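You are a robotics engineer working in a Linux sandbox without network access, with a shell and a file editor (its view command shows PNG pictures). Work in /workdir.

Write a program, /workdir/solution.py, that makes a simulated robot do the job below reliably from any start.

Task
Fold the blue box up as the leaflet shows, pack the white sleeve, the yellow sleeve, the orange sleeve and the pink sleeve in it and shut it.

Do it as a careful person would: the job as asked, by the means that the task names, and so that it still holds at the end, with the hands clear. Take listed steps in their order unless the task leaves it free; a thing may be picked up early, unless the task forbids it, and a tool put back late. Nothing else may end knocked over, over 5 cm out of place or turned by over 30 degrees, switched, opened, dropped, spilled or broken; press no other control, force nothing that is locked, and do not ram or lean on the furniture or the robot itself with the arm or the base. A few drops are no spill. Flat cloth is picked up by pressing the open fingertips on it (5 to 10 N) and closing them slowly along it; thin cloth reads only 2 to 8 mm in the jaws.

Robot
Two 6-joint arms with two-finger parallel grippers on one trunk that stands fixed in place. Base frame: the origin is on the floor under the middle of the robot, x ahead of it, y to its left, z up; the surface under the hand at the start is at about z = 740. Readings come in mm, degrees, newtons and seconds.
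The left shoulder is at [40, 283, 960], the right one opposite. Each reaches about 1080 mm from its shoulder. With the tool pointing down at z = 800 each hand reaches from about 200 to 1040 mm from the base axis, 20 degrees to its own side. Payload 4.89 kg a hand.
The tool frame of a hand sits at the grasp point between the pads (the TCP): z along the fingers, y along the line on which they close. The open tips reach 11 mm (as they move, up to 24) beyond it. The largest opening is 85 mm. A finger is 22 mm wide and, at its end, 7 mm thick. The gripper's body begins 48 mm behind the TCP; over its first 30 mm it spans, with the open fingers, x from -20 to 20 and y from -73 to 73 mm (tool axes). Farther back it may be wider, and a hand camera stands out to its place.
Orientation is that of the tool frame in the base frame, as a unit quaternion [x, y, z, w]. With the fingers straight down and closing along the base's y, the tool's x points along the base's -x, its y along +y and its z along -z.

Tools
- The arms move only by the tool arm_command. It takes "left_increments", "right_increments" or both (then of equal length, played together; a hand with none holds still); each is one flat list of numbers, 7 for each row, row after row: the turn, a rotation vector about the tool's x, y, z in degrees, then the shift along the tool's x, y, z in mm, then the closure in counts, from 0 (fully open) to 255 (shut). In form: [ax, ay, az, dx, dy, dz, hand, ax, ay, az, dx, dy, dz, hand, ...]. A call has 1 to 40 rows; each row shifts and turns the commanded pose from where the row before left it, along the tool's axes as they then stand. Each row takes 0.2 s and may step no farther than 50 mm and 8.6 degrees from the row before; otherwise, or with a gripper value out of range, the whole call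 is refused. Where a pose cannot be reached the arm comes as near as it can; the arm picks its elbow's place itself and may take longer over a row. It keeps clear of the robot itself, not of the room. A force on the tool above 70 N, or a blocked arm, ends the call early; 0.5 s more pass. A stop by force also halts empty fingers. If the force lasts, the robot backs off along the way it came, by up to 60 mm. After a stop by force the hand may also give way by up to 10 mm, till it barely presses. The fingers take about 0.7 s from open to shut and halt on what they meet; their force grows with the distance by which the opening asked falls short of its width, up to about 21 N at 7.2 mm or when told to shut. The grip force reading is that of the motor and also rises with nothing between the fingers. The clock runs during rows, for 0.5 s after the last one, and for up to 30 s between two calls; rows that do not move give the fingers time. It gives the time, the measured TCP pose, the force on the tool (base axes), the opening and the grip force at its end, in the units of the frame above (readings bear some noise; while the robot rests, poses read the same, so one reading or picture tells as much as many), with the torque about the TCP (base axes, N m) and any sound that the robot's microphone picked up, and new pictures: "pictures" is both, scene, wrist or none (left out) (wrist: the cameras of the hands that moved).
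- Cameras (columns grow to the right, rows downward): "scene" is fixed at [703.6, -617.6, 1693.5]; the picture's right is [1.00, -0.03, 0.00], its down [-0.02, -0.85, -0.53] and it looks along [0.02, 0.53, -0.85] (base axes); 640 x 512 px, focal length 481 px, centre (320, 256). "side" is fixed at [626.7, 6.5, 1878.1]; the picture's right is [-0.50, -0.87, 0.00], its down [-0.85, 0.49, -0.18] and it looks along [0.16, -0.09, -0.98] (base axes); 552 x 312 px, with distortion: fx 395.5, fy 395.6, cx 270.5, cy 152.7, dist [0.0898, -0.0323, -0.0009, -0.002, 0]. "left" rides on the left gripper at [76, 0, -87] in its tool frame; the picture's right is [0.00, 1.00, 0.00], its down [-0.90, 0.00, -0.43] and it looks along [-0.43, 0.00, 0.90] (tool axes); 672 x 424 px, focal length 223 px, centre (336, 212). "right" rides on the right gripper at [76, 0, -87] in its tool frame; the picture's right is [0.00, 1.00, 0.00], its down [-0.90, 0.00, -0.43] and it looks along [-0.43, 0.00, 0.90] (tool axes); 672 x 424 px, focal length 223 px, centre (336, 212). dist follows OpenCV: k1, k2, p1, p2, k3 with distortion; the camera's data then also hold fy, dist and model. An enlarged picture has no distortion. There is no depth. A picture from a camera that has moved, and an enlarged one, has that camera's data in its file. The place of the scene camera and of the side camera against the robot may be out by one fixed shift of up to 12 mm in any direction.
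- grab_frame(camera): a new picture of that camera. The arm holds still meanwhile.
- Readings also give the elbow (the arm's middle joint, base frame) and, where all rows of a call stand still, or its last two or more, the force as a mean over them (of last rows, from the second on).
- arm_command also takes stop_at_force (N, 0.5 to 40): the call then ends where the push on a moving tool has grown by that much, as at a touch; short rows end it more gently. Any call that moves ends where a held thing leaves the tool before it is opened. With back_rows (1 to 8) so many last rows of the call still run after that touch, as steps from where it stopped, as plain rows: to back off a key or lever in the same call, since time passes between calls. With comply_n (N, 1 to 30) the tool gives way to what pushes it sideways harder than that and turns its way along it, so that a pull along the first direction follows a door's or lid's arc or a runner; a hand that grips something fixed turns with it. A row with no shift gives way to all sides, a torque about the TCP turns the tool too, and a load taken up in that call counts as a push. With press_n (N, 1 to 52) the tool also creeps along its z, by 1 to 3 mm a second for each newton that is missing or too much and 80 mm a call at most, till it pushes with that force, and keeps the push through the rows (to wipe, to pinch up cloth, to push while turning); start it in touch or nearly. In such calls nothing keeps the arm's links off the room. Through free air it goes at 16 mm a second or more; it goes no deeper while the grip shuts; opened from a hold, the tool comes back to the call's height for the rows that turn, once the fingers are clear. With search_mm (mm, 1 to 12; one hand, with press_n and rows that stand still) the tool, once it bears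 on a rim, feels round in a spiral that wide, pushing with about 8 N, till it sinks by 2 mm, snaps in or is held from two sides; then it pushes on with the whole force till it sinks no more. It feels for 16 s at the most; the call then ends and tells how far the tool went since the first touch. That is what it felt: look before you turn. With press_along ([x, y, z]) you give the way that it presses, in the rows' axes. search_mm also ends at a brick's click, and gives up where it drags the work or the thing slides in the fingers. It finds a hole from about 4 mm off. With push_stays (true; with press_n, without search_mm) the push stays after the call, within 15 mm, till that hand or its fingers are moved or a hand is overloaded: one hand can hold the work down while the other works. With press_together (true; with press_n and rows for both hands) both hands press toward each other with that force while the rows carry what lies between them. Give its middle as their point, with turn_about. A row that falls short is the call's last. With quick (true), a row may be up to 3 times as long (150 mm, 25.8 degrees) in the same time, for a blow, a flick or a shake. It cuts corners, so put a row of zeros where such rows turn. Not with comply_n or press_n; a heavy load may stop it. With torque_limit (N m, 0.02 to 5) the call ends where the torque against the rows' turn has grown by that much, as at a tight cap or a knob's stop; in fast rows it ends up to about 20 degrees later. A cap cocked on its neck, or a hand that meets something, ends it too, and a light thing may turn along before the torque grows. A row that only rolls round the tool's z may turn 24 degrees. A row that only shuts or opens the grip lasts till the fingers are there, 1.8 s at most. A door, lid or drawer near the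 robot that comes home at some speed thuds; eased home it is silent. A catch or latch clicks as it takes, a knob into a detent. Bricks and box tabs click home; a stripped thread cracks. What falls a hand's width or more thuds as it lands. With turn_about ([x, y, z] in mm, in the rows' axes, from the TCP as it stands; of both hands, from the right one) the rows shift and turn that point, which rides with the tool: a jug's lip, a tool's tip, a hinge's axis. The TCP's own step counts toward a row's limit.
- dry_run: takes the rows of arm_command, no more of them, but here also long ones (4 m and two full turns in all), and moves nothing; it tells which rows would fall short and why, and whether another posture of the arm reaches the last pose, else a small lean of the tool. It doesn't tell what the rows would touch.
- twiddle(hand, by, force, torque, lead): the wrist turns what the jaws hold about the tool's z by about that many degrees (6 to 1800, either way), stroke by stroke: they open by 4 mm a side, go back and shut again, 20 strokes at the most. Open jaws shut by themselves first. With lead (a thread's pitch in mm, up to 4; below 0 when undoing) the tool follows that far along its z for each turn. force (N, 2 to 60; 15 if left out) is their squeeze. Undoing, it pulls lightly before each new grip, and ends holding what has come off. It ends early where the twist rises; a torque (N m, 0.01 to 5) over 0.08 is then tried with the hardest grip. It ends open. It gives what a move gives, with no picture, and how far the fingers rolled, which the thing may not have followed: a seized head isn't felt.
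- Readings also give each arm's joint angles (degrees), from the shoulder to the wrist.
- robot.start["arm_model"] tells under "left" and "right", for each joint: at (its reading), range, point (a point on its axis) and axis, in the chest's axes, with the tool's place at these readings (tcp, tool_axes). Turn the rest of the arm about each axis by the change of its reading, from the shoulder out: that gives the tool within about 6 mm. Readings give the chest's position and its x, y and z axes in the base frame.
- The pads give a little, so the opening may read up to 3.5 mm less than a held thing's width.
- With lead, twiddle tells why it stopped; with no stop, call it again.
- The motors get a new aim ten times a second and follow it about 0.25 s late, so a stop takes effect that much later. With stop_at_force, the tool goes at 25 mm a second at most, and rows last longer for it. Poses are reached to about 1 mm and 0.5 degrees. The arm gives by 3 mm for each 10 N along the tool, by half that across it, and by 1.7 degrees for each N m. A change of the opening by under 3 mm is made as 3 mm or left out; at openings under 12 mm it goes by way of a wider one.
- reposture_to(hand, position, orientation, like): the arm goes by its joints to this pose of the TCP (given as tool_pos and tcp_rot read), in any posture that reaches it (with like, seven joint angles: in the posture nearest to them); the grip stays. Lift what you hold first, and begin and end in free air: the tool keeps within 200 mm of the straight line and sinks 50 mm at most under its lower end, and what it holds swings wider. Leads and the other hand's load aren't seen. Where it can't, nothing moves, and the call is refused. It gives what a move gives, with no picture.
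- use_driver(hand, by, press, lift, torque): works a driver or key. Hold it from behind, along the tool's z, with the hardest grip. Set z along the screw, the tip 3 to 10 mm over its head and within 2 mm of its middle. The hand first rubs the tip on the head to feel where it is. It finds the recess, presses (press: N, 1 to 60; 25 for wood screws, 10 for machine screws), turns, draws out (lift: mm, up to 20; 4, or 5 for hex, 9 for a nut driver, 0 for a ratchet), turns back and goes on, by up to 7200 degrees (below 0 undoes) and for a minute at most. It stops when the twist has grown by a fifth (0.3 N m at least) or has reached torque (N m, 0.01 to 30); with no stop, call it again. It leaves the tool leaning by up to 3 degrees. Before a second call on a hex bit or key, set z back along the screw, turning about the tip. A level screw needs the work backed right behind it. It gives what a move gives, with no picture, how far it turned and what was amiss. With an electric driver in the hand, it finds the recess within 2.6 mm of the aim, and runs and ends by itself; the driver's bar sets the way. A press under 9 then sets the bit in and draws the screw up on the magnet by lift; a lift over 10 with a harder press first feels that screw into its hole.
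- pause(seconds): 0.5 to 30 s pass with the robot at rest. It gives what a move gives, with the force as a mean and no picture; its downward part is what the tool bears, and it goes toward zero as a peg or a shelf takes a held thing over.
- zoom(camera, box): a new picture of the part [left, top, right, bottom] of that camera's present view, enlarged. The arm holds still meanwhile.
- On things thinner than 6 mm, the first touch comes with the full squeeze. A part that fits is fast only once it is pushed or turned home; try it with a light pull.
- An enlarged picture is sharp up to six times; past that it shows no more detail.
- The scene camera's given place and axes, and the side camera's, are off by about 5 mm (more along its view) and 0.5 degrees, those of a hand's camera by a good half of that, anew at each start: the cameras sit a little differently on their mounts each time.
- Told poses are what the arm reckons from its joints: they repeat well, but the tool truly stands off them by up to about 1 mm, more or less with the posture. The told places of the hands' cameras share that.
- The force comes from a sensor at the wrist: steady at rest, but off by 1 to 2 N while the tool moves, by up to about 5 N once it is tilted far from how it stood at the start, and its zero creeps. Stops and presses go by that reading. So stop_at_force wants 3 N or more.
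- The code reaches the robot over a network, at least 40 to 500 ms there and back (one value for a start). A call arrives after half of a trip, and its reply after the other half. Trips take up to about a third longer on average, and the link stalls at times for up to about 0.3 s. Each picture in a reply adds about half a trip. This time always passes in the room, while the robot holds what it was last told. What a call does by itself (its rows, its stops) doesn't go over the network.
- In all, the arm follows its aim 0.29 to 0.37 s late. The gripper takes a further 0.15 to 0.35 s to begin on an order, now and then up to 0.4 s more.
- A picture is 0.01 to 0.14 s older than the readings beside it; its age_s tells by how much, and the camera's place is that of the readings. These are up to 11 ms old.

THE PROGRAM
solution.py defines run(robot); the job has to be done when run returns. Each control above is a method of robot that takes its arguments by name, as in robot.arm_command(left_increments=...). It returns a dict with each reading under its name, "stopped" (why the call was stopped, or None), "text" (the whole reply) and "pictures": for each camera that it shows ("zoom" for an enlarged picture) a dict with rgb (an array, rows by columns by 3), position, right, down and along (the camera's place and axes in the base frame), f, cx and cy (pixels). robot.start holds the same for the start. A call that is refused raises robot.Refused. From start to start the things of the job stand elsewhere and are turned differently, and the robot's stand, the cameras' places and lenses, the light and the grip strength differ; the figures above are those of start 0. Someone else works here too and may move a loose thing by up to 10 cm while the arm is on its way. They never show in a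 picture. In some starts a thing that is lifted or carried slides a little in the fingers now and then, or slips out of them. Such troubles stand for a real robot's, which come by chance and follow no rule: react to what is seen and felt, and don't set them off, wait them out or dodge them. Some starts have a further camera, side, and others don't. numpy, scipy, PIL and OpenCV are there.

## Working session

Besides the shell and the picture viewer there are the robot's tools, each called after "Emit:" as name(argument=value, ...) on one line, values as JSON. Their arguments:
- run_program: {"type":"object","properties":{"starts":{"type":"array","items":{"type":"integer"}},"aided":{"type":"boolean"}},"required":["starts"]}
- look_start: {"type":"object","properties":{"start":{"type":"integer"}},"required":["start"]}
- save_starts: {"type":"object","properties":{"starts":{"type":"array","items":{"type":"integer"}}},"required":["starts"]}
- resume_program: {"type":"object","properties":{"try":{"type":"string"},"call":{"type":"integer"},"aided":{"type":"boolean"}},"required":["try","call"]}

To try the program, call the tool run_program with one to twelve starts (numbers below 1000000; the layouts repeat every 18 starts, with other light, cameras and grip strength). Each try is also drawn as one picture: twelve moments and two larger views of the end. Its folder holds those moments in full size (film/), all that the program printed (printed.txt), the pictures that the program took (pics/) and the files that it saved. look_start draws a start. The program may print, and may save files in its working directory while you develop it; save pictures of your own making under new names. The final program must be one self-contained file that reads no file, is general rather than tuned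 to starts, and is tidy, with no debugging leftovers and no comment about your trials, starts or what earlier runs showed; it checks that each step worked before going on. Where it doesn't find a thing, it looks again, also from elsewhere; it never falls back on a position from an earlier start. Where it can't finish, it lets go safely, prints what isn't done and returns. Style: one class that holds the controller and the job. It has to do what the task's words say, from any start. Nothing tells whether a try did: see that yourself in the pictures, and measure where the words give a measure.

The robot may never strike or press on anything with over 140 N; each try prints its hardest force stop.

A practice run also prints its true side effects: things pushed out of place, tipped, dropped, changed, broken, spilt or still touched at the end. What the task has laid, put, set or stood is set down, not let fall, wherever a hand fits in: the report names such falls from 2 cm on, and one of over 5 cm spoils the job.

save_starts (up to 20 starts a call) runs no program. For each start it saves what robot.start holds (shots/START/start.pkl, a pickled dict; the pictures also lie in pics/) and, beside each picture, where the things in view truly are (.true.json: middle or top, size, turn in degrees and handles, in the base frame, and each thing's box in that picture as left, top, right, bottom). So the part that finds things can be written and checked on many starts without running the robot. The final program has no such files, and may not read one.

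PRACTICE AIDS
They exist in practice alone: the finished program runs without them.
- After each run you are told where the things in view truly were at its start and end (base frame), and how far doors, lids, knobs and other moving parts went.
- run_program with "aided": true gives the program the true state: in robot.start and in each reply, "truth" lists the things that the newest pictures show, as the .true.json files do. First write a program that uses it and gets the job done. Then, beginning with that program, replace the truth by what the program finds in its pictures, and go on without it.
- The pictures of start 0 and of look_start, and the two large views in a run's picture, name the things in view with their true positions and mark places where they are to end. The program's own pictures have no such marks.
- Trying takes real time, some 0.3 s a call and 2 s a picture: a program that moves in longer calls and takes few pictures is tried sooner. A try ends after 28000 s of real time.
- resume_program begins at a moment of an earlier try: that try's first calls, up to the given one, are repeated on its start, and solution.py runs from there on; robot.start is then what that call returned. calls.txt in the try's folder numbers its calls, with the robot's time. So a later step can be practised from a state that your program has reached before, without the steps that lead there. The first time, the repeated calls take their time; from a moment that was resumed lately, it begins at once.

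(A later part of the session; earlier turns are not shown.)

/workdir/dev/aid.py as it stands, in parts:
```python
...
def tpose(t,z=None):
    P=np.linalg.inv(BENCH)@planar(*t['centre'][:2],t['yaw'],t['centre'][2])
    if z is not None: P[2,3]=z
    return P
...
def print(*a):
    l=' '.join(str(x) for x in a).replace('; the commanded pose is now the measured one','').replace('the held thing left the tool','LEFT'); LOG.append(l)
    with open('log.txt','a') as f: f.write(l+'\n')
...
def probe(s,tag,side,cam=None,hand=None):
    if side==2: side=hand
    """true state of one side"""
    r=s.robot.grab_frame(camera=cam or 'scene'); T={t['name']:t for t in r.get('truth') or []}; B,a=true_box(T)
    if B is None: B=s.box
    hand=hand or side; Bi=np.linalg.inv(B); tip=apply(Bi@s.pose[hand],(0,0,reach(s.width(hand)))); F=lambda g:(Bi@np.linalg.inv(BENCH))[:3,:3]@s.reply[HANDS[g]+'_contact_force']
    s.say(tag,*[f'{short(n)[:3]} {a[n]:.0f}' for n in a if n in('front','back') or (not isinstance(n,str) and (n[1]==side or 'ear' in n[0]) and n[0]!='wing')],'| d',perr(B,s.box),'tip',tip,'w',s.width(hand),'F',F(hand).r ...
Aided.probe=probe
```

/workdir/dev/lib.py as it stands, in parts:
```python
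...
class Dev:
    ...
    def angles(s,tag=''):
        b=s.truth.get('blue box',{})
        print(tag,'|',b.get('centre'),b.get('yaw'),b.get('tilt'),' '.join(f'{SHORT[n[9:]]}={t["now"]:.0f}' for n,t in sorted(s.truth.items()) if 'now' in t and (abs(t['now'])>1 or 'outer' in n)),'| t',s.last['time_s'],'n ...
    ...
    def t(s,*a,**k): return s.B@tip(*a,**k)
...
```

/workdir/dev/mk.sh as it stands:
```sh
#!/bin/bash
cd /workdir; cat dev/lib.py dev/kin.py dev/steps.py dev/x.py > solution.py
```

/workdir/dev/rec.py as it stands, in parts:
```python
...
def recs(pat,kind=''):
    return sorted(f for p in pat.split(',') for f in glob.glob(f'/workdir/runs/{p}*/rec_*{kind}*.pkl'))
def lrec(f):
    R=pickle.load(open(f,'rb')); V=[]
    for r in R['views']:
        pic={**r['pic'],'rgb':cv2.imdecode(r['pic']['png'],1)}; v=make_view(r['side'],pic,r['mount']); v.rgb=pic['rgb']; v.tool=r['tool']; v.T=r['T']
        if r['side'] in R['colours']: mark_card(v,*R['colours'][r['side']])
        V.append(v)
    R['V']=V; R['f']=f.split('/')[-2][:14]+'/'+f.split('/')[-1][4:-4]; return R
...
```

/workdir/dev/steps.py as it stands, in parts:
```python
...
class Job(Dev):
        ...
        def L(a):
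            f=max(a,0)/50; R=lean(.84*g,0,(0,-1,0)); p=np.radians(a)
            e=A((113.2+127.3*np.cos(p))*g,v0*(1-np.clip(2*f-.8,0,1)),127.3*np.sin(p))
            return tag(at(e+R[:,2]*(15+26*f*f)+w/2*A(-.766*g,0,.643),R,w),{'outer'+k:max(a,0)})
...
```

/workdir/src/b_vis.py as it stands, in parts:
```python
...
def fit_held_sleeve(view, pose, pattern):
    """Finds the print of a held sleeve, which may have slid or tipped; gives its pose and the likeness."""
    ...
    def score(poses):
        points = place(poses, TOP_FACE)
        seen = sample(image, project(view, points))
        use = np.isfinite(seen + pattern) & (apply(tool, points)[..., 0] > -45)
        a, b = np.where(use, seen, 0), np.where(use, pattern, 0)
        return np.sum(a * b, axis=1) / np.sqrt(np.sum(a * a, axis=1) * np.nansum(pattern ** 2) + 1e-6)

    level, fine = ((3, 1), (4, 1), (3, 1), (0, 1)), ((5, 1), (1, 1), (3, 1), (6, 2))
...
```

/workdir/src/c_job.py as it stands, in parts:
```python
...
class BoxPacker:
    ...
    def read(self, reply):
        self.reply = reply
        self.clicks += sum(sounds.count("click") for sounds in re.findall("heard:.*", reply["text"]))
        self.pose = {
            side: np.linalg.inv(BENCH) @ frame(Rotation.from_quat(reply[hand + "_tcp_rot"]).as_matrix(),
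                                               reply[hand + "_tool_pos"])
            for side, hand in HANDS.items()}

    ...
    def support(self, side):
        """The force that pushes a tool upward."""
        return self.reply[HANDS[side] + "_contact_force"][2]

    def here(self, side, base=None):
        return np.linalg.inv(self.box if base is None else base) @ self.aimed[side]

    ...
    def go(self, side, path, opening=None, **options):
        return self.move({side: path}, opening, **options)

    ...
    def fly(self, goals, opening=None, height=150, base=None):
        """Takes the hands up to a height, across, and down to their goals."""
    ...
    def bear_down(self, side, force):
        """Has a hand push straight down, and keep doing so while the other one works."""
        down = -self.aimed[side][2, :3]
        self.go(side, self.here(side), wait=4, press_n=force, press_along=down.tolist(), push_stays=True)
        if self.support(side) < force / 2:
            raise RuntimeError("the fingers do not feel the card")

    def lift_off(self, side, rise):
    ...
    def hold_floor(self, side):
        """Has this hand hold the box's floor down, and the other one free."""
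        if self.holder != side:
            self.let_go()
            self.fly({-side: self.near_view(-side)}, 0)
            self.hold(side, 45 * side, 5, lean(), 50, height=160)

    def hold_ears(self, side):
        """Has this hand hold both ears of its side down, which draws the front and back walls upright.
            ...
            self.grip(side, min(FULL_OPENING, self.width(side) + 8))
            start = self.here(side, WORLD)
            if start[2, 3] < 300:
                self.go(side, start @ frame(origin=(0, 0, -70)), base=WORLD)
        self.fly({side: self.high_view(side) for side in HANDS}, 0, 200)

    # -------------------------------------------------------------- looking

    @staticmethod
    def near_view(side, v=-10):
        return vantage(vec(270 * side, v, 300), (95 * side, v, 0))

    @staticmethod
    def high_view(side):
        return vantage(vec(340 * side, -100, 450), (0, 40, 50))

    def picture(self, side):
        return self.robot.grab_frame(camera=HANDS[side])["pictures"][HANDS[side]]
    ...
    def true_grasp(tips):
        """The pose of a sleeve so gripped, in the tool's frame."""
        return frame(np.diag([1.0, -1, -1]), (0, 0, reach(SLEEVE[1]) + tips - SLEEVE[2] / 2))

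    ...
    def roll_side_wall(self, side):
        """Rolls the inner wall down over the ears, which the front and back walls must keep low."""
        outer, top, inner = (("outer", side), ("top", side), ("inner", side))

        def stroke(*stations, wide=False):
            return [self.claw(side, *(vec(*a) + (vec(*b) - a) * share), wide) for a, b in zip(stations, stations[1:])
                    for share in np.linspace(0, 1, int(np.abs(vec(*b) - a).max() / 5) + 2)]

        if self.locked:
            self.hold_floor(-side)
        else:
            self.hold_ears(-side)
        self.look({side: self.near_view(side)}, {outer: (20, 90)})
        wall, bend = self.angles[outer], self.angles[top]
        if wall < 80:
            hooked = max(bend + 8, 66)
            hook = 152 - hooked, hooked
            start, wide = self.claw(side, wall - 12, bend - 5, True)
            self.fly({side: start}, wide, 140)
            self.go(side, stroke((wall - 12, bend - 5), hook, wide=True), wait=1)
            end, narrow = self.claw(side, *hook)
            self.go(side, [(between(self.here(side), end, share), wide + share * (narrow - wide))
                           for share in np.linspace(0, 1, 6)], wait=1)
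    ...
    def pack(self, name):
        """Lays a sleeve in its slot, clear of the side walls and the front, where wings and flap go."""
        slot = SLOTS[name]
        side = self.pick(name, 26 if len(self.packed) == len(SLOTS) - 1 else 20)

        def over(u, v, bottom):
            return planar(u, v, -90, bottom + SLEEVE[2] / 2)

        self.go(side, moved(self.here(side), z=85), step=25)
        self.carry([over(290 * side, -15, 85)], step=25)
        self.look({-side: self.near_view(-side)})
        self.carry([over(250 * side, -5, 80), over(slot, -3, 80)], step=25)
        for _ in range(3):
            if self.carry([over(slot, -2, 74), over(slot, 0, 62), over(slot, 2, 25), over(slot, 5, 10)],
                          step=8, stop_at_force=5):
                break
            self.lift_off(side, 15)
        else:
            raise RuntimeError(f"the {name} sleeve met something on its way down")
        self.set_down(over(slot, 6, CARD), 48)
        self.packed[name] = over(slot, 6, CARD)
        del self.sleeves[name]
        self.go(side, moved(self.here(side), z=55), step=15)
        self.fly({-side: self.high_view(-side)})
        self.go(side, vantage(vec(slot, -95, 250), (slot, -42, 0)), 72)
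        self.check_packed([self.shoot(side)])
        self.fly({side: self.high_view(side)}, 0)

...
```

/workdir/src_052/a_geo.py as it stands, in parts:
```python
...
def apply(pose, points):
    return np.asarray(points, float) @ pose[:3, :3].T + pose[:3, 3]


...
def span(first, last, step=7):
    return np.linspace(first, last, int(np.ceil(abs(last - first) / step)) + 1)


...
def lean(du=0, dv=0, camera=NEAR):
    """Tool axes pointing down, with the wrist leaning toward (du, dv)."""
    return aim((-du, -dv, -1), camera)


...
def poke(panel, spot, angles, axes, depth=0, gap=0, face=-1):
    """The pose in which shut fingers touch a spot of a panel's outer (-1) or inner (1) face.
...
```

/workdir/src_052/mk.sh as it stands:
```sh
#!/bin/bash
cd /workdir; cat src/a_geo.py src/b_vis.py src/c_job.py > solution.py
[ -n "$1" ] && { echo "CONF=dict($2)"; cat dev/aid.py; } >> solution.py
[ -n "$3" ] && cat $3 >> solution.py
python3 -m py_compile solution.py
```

View /workdir/dev/v.png

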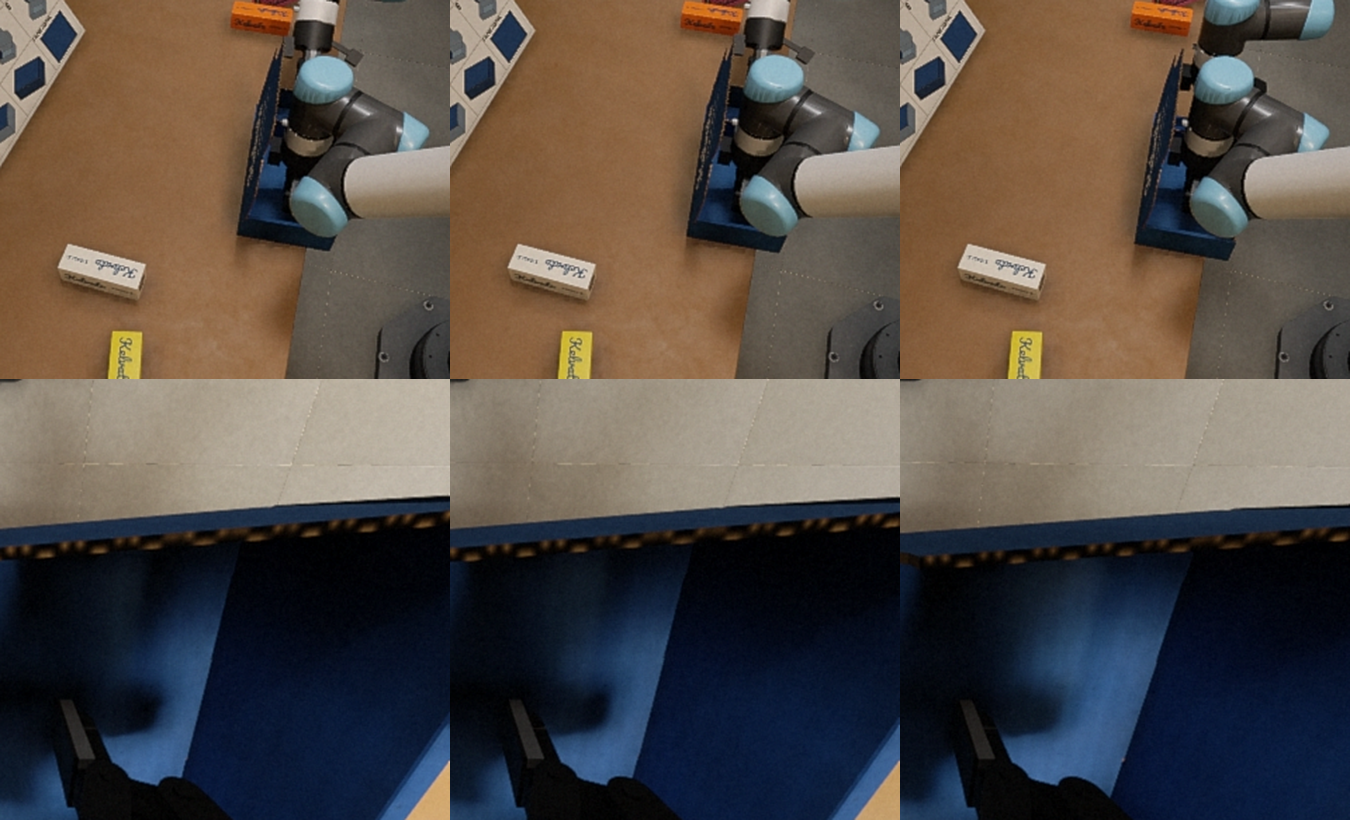

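```bash
cd /workdir && python3 - <<'E'
p='src/c_job.py'; s=open(p).read()
def rep(a,b):
    global s
    assert s.count(a)==1,(s.count(a),a); s=s.replace(a,b)
rep('''        self.go(side, self.here(side), wait=4, press_n=force, press_along=down.tolist(), push_stays=True)
        if self.support(side) < force / 2:
            raise RuntimeError("the fingers do not feel the card")
''','''        for _ in range(3):
            self.go(side, self.here(side), wait=4, press_n=force, press_along=down.tolist(), push_stays=True)
            if self.support(side) > 0.6 * force:
                return
        raise RuntimeError("the fingers do not feel the card")
''')
rep('''        if self.locked:
            self.hold_floor(-side)
        else:
            self.hold_ears(-side)
''','''        if self.locked:
            self.hold_floor(-side)
        else:
            self.hold_ears(-side)
        if self.angles["lid"] > 0:
            self.lean_lid_back(side)
''')
rep('''    @staticmethod
    def claw(side,''','''    def lean_lid_back(self, side):
        """Bends the lid back a little, so that the inner walls pass it and its wings."""
        def on_lid(angle):
            return poke("lid", (70 * side, 270), {"back": 90, "lid": angle}, lean(0.6 * side, -1), face=1)

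        self.fly({side: on_lid(22)}, 0, 220)
        self.go(side, [on_lid(a) for a in span(22, -26)], wait=3)
        self.go(side, [on_lid(a) for a in span(-26, 22, 12)])
        self.angles["lid"] = -4

    @staticmethod
    def claw(side,''')
open(p,'w').write(s)

p='src/b_vis.py'; s=open(p).read()
rep("""        use = np.isfinite(seen + pattern) & (apply(tool, points)[..., 0] > -45)
        a, b = np.where(use, seen, 0), np.where(use, pattern, 0)
        return np.sum(a * b, axis=1) / np.sqrt(np.sum(a * a, axis=1) * np.nansum(pattern ** 2) + 1e-6)
""","""        use = np.isfinite(seen + pattern) & (apply(tool, points)[..., 0] > -50)
        a, b = np.where(use, seen, 0), np.where(use, pattern, 0)
        energy = np.maximum(np.sum(b * b, axis=1), 0.5 * np.nansum(pattern ** 2))
        return np.sum(a * b, axis=1) / np.sqrt(np.sum(a * a, axis=1) * energy + 1e-6)
""")
open(p,'w').write(s)
E
sed -i "s/if n in('front','back') or/if n in('front','back','lid') or/" dev/aid.py; src/mk.sh aid "once=1,last=11,trace=1"
cat > dev/t3.py <<'E'
exec(open('/workdir/dev/rec.py').read())
for f in recs('052,053','grip'):
    R=lrec(f); v=R['V'][0]; t=R['T'].get(R['name']+' sleeve'); L=R['load']; pat=L['pattern']
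    tips=14 if R['stage']==1 else 26 if R['name']=='pink' else 20
    g=BoxPacker.true_grasp(tips); X,q=fit_held_sleeve(v,v.tool@g,pat); G=np.linalg.inv(v.tool)@X; c=apply(np.linalg.inv(v.tool),tpose(t)[:3,3])
    print((G[:3,3]-c)[[0,2]],round(G[2,0]*57),t['tilt'],round(q,2),end=' | ')
E
python3 dev/t3.py
```

```text
[0.4 0.9] 0 0 0.92 | [ 2.2 -0.3] 0 0 0.9 | [-1.5  1.3] 2 0 0.93 | [-1.6  0.9] 2 10 0.93 | [-0.2 -0.2] 0 2 0.92 | [ 0.5 -0.2] 0 2 0.93 | [2.7 0.1] 0 0 0.91 | [-1.4  3.7] 2 2 0.92 | [-1.5  3.2] 2 2 0.92 | [-0.6  0.2] 0 0 0.87 | [-0.4  0.4] 0 0 0.91 | [1.3 0.3] 0 0 0.94 | [-2.5  2.6] 2 2 0.91 | [1.3 0.2] 0 2 0.92 | [-1.6  3.2] 2 0 0.93 | [-2.6  3.2] 2 2 0.9 | [ 1.2 -0.4] 0 0 0.92 | [ 1.2 -0.5] 0 2 0.93 | [-2.2  1.7] 2 0 0.9 | [1.3 0.3] 0 0 0.93 | [-0.   0.3] 0 2 0.9 | [-2.6  2.2] 2 2 0.89 | [-0.1 -0.4] 0 0 0.92 | [1.2 0.8] 0 0 0.91 | [ 2.7 -0.2] 0 1 0.91 | [-1.1  3.4] 2 2 0.88 | [-0.2 -0.5] 0 0 0.91 | [-0.  -0.7] 0 0 0.93 | [-0.9  2.4] 2 0 0.92 | [ 1.4 -0.6] 0 0 0.92 | [-1.2  2.4] 2 2 0.93 | [ 2.7 -0.2] 0 2 0.93 | [-2.   2.7] 2 0 0.94 | [-2.2  2.3] 2 0 0.93 | [0.5 1.1] 0 0 0.95 | [-2.2  2.6] 2 2 0.94 | 
```

Emit:
resume_program(try="053_start19", call=225, aided=true)

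```text
start 19: the program ran to its end; ended at 516 s after 45 calls; force stops 0; side effects: dozen box is still touched; picture: runs/055_start19/film.png
truly, at the start (base frame, mm): blue box middle [683.0, -57.0, 741.0], turned -64.0 degrees; white sleeve middle [658.0, 250.0, 762.0], turned -9.0 degrees; blue box inside top [687.0, -55.0, 742.0], turned -64.0 degrees; yellow sleeve middle [753.0, 438.0, 762.0], turned 105.0 degrees; orange sleeve middle [713.0, -406.0, 762.0], turned 3.0 degrees; pink sleeve middle [686.0, -511.0, 762.0], turned 46.0 degrees; blue box left inner wall middle [591.0, 133.0, 741.0], turned to 0.0 degrees (shut 90.0, open 0.0); blue box left wall top middle [606.0, 103.0, 741.0], turned to 0.0 degrees (shut 90.0, open 0.0); blue box right front ear middle [650.0, -236.0, 741.0], turned to -0.0 degrees (shut 90.0, open 0.0); blue box front wall middle [585.0, -104.0, 741.0], turned to 0.0 degrees (shut 90.0, open 0.0); blue box left outer wall middle [620.0, 73.0, 741.0], turned to 0.0 degrees (shut 90.0, open 0.0); blue box left front ear middle [522.0, 28.0, 741.0], turned to -0.0 degrees (shut 90.0, open 0.0); blue box left back ear middle [717.0, 122.0, 741.0], turned to 0.0 degrees (shut 90.0, open 0.0); blue box right outer wall middle [746.0, -187.0, 741.0], turned to 0.0 degrees (shut 90.0, open 0.0); blue box right wall top middle [761.0, -217.0, 741.0], turned to 0.0 degrees (shut 90.0, open 0.0); blue box right inner wall middle [775.0, -246.0, 741.0], turned to 0.0 degrees (shut 90.0, open 0.0)
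truly, at the end (base frame, mm): blue box middle [581.0, -4.0, 741.0], turned -85.0 degrees; white sleeve middle [842.0, 284.0, 762.0], turned 0.0 degrees; blue box inside top [585.0, -4.0, 742.0], turned -85.0 degrees; yellow sleeve middle [753.0, 438.0, 762.0], turned 105.0 degrees; orange sleeve middle [713.0, -406.0, 762.0], turned 3.0 degrees; pink sleeve middle [686.0, -511.0, 762.0], turned 46.0 degrees; blue box right wall top middle [590.0, -115.0, 803.0], turned to 88.9 degrees (shut 90.0, open 0.0); blue box left inner wall middle [572.0, 104.0, 772.0], turned to 89.7 degrees (shut 90.0, open 0.0); blue box left outer wall middle [572.0, 109.0, 772.0], turned to 89.6 degrees (shut 90.0, open 0.0); blue box right inner wall middle [589.0, -112.0, 773.0], turned to 90.4 degrees (shut 90.0, open 0.0); blue box right outer wall middle [590.0, -117.0, 772.0], turned to 89.6 degrees (shut 90.0, open 0.0); blue box left front ear middle [530.0, 103.0, 770.0], turned to 89.7 degrees (shut 90.0, open 0.0); blue box left wall top middle [572.0, 107.0, 803.0], turned to 89.6 degrees (shut 90.0, open 0.0); blue box left back ear middle [615.0, 110.0, 771.0], turned to 89.7 degrees (shut 90.0, open 0.0); blue box right front ear middle [547.0, -118.0, 770.0], turned to 89.7 degrees (shut 90.0, open 0.0); blue box right back ear middle [633.0, -111.0, 771.0], turned to 89.7 degrees (shut 90.0, open 0.0)
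truly, parts that move: blue box left inner wall turns from 90 (shut) to 0 (open) degrees: 0 at the start, 0 to 89.7 on the way, 89.7 at the end; blue box left wall top turns from 90 (shut) to 0 (open) degrees: 0 at the start, 0 to 89.7 on the way, 89.6 at the end; blue box right front ear turns from 90 (shut) to 0 (open) degrees: -0 at the start, -0 to 116.8 on the way, 89.7 at the end; blue box front wall turns from 90 (shut) to 0 (open) degrees: 0 at the start, 0 to 91.2 on the way, 90.8 at the end; blue box left outer wall turns from 90 (shut) to 0 (open) degrees: 0 at the start, 0 to 90.2 on the way, 89.6 at the end; blue box left front ear turns from 90 (shut) to 0 (open) degrees: -0 at the start, -0 to 89.7 on the way, 89.7 at the end; blue box left back ear turns from 90 (shut) to 0 (open) degrees: 0 at the start, 0 to 89.7 on the way, 89.7 at the end; blue box right outer wall turns from 90 (shut) to 0 (open) degrees: 0 at the start, 0 to 90.4 on the way, 89.6 at the end
  [516] seat_tabs:1193 r top 89 inn 90 out 90 beL 90 feR 90 beR 90 fro 91 | d [-0.   2.3  0.1] tip [110.5  -2.1  80. ] w 24.0 F [-1. -0. -1.] H [-0.  1. 14.]
```

```bash
cd /workdir && cut -c1-200 runs/055_start19/log.txt | uniq | sed -n 3,20p
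```

```text
  [462] lift_off:711 r lid 5 inn 1 fro 91 bac 91 | d [ 2.1 10.6  4.3] tip [ 82.9 -16.8 183.4] w 85.2 F [-1. -0. -0.] H [ 0.  0. -0.]
  [465] hold_floo:725 r lid 6 fro 91 bac 91 inn 1 | d [ 2.1 10.6  4.3] tip [158.5 -32.5 218.5] w 0.0 F [-2.  1.  0.] H [ 0.  0. -0.]
  [467] touch_dow:694 l lid 6 fro 91 bac 91 inn 1 | d [ 2.1 10.6  4.3] tip [-47.3  -2.   71.4] w 50.0 F [0. 0. 0.] H [-1.  1.  1.]
  [470] touch_dow:695 l fro 91 bac 91 lid 6 feR 89 beR 89 | d [ 2.1 10.6  4.3] tip [-47.6  -2.    8.1] w 50.0 F [0. 0. 0.] H [-1.  1.  0.]
  [472] touch_dow:697 l fro 91 bac 91 lid 6 feR 89 beR 89 | d [ 2.1 10.6  4.3] tip [-47.7  -1.8   1.5] w 50.0 F [-1. -1.  6.] H [-1.  1.  0.]
  [474] bear_down:703 l fro 91 bac 91 lid 6 feR 89 beR 89 | d [ 2.1 10.6  4.3] tip [-47.4  -1.9   1.2] w 50.8 F [-2. -4. 15.] H [-1.  1.  1.]
  [478] lean_lid_:1127 r fro 91 bac 91 lid 6 inn 1 | d [ 2.1 10.9  4.4] tip [ 67.9   2.4 179.1] w 0.0 F [-0.  0.  2.] H [-2. -3. 15.]
  [481] lean_lid_:1128 r fro 91 bac 85 lid -12 feR 89 beR 84 | d [ 2.4 11.   4.2] tip [ 75.9 111.7 182.8] w 0.0 F [-1. -1.  2.] H [-2. -3. 15.]
  [482] lean_lid_:1129 r fro 91 bac 87 lid -2 inn 1 feR 89 | d [ 2.4 11.   4.2] tip [ 67.6   2.4 178.5] w 0.0 F [-0.  1.  2.] H [-2. -3. 15.]
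  [486] look:823 r fro 91 bac 87 lid -2 feR 89 beR 84 inn 1 | d [ 2.4 11.   4.2] tip [158.5 -32.8 218.3] w 0.0 F [-1.  0.  0.] H [-2. -2. 15.]
  [488] box [  3. 580.   5.] err [ 0.6 -1.4 -0.2] outR ?36 
  [492] roll_side:1163 r top 47 inn 1 beL 90 fro 91 out 38 bac 87 beR 84 | d [-0.5  1.3  0.2] tip [212.8  -1.9  34.7] w 68.8 F [-2.  2.  2.] H [-2. -2. 15.]
  [496] roll_side:1164 r top 65 inn 3 out 82 feR 90 beR 89 beL 90 fro 91 | d [-0.4  1.3  0.1] tip [106.8  -1.7  58.1] w 68.8 F [-1.  2.  3.] H [-1. -2. 15.]
  [498] roll_side:1166 r top 61 inn 3 out 85 feR 90 beR 89 beL 90 fro 91 | d [-0.4  1.3  0.1] tip [100.9  -1.7  63.8] w 52.8 F [-1.  1.  2.] H [-1. -2. 15.]
  [505] roll_side:1169 r inn 59 out 90 top 103 feR 90 beR 90 beL 90 fro 91 | d [-0.4  1.6  0.3] tip [103.8  -1.9  12.8] w 21.5 F [-4. -0.  3.] H [-1. -1. 14.]
  [506] roll_side:1171 r inn 108 out 90 top 72 feR 90 beR 90 beL 90 fro 91 | d [0.2 2.  0.2] tip [111.7  -1.6  13.8] w 6.5 F [ 1. -2.  8.] H [ 0. -1. 14.]
  [508] seat_tabs:1187 r top 82 inn 98 out 90 feR 90 beR 90 beL 90 fro 91 | d [0.2 2.  0.2] tip [110.5  -2.   24. ] w 20.0 F [-1. -1. -1.] H [-0. -1. 14.]
  [510] seat_tabs:1188 r top 83 inn 97 out 90 feR 90 beR 90 beL 90 fro 91 | d [0.2 2.  0.2] tip [111.4  -2.4  23.9] w 6.5 F [ 2. -0. -0.] H [-0. -1. 14.]
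```

```bash
cd /workdir && ls && wc -l src/*.py && cat src/mk.sh && cat src/a_geo.py
```

```text
__pycache__
dev
pics
runs
shots
solution.py
src
src_052
start0
  184 src/a_geo.py
  373 src/b_vis.py
  872 src/c_job.py
 1429 total
#!/bin/bash
cd /workdir; cat src/a_geo.py src/b_vis.py src/c_job.py > solution.py
[ -n "$1" ] && { echo "CONF=dict($2)"; cat dev/aid.py; } >> solution.py
[ -n "$3" ] && cat $3 >> solution.py
python3 -m py_compile solution.py
"""Fold a mailer box from its flat blank, pack four sleeves in it and shut it.

Lengths are in mm, angles in degrees. All places are given in the bench frame or the box frame.
The bench frame lies on the table top, with u to the robot's right, v ahead and z up. The box
frame lies under the middle of the box's floor, with v toward the lid. The box is worked with
its front toward the robot, so one sign names both a side of the box and the hand that serves it.
"""
import re
from types import SimpleNamespace

import cv2
import numpy as np
from scipy.optimize import least_squares, linear_sum_assignment
from scipy.spatial.transform import Rotation

LEFT, RIGHT = -1, 1
HANDS = {LEFT: "left", RIGHT: "right"}
UP = np.array([0.0, 0.0, 1.0])
NEAR = (0, -1, 0)


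# ------------------------------------------------------------------ poses

def vec(*values):
    return np.array(values, float)


def unit(v):
    return np.asarray(v, float) / np.linalg.norm(v)


def frame(axes=np.eye(3), origin=(0, 0, 0)):
    pose = np.eye(4)
    pose[:3, :3], pose[:3, 3] = axes, origin
    return pose


def rotation(rotvec):
    return Rotation.from_rotvec(np.radians(rotvec)).as_matrix()


def rotvec(axes):
    return np.degrees(Rotation.from_matrix(axes).as_rotvec())


def planar(u, v, yaw, z=0):
    return frame(rotation((0, 0, yaw)), (u, v, z))


def yaw_of(pose):
    return np.degrees(np.arctan2(pose[1, 0], pose[0, 0]))


def apply(pose, points):
    return np.asarray(points, float) @ pose[:3, :3].T + pose[:3, 3]


def moved(pose, u=0, v=0, z=0):
    return frame(pose[:3, :3], pose[:3, 3] + (u, v, z))


def between(a, b, share):
    turn = rotation(share * rotvec(a[:3, :3].T @ b[:3, :3]))
    return frame(a[:3, :3] @ turn, a[:3, 3] + share * (b[:3, 3] - a[:3, 3]))


def apart(a, b):
    """Distance and angle between two poses."""
    return np.linalg.norm(a[:3, 3] - b[:3, 3]), np.linalg.norm(rotvec(a[:3, :3].T @ b[:3, :3]))


def span(first, last, step=7):
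    return np.linspace(first, last, int(np.ceil(abs(last - first) / step)) + 1)


BENCH = planar(0, 0, -90, 740)


# ------------------------------------------------------------------ the gripper

FULL_OPENING = 85.2


def aim(fingers, camera):
    """Tool axes with the fingers along one direction and the camera toward another."""
    z = unit(fingers)
    x = unit(camera - z * (z @ camera))
    return np.column_stack([x, np.cross(z, x), z])


def lean(du=0, dv=0, camera=NEAR):
    """Tool axes pointing down, with the wrist leaning toward (du, dv)."""
    return aim((-du, -dv, -1), camera)


def reach(opening):
    """How far the fingertips stand beyond the TCP."""
    return np.sqrt(57.5 ** 2 - (opening / 2 - 5.7) ** 2) - 33


def tips_at(point, axes, opening=0):
    return frame(axes, point - axes[:, 2] * reach(opening))


def vantage(eye, target):
    """The tool pose whose camera stands at eye and sees the target clear of the fingers."""
    sight = unit(vec(*target) - eye)
    ahead = unit(sight * (1, 1, 0))
    tilt = np.arccos(-sight[2]) - np.radians(12)
    axes = aim(ahead * np.sin(tilt) - UP * np.cos(tilt), -ahead)
    return frame(axes, eye - axes @ (76, 0, -87))


# ------------------------------------------------------------------ the box and the sleeves

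CARD = 1.5
SLEEVE = vec(132, 44, 44)


def blank():
    """Each panel's parent, a point on its crease, its way out from there, and its outline."""
    def strip(u, v0, v1):
        return [(-u, v0), (u, v0), (u, v1), (-u, v1)]

    flap = [(101, 294.9), (101, 330), (98, 341), (90, 349), (79, 352)]
    notch = [(15, -140.5), (10, -132), (0, -128.5), (-10, -132), (-15, -140.5)]
    ear = [(111, 81), (182, 81), (185, 84), (185, 123), (160, 135.5), (111, 139.5)]
    wing = [(105, 291), (159, 272), (159, 208), (147, 182), (133, 160), (120, 147), (105, 142)]
    panels = {
        "floor": (None, None, None, strip(113.2, -78.3, 78.3)),
        "front": ("floor", (0, -78.3), (0, -1),
                  [(-111, -78.3), (111, -78.3), (111, -140.5), *notch, (-111, -140.5)]),
        "back": ("floor", (0, 78.3), (0, 1), strip(111, 78.3, 140.5)),
        "lid": ("back", (0, 140.5), (0, 1), strip(105, 140.5, 294.9)),
        "flap": ("lid", (0, 294.9), (0, 1), flap + [(-u, v) for u, v in flap[::-1]]),
    }
    for side in HANDS:
        for name, parent, crease, outline in (
                ("front ear", "front", 111, [(u, -v) for u, v in ear]),
                ("back ear", "back", 111, ear),
                ("outer", "floor", 113.2, [(113.2, -78.5), (175.2, -78.5), (175.2, 78.5), (113.2, 78.5)]),
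                ("top", ("outer", side), 175.2, [(175.2, -78), (180.1, -78), (180.1, 78), (175.2, 78)]),
                ("inner", ("top", side), 180.1, [(180.1, -76), (240.5, -73.5), (240.5, 73.5), (180.1, 76)]),
                ("wing", "lid", 105, wing)):
            panels[name, side] = (parent, (side * crease, 0), (side, 0), [(side * u, v) for u, v in outline])
    return panels


PANELS = blank()


def fold(angles):
    """Where each panel of the flat blank gets to, in the box frame, with its creases so bent."""
    poses = {}
    for name, (parent, crease, way, _) in PANELS.items():
        if parent is None:
            poses[name] = frame(origin=(0, 0, CARD / 2))
        else:
            axes = rotation(angles.get(name, 0) * vec(way[1], -way[0], 0))
            poses[name] = poses[parent] @ frame(axes, vec(*crease, 0) - axes @ vec(*crease, 0))
    return poses


def poke(panel, spot, angles, axes, depth=0, gap=0, face=-1):
    """The pose in which shut fingers touch a spot of a panel's outer (-1) or inner (1) face.

    With depth, the tips go on past the spot, so that the panel rides on the fingers' flank.
    """
    pose = fold(angles)[panel]
    point, normal, wrist = apply(pose, (*spot, 0)), face * pose[:3, 2], -axes[:, 2]
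    if depth:
        point = point - depth * unit(wrist - normal * max(0, wrist @ normal))
    half_width = 11 * abs(axes[:, 0] @ normal) + 7 * abs(axes[:, 1] @ normal)
    return tips_at(point + normal * (CARD / 2 + gap + half_width), axes)


def outline(panel):
    return np.array([(u, v, 0) for u, v in PANELS[panel][3]], float)


def rectangle(pose, length, width):
    return apply(pose, np.array([(-1, -1, 0), (1, -1, 0), (1, 1, 0), (-1, 1, 0)]) * (length / 2, width / 2, 0))
```

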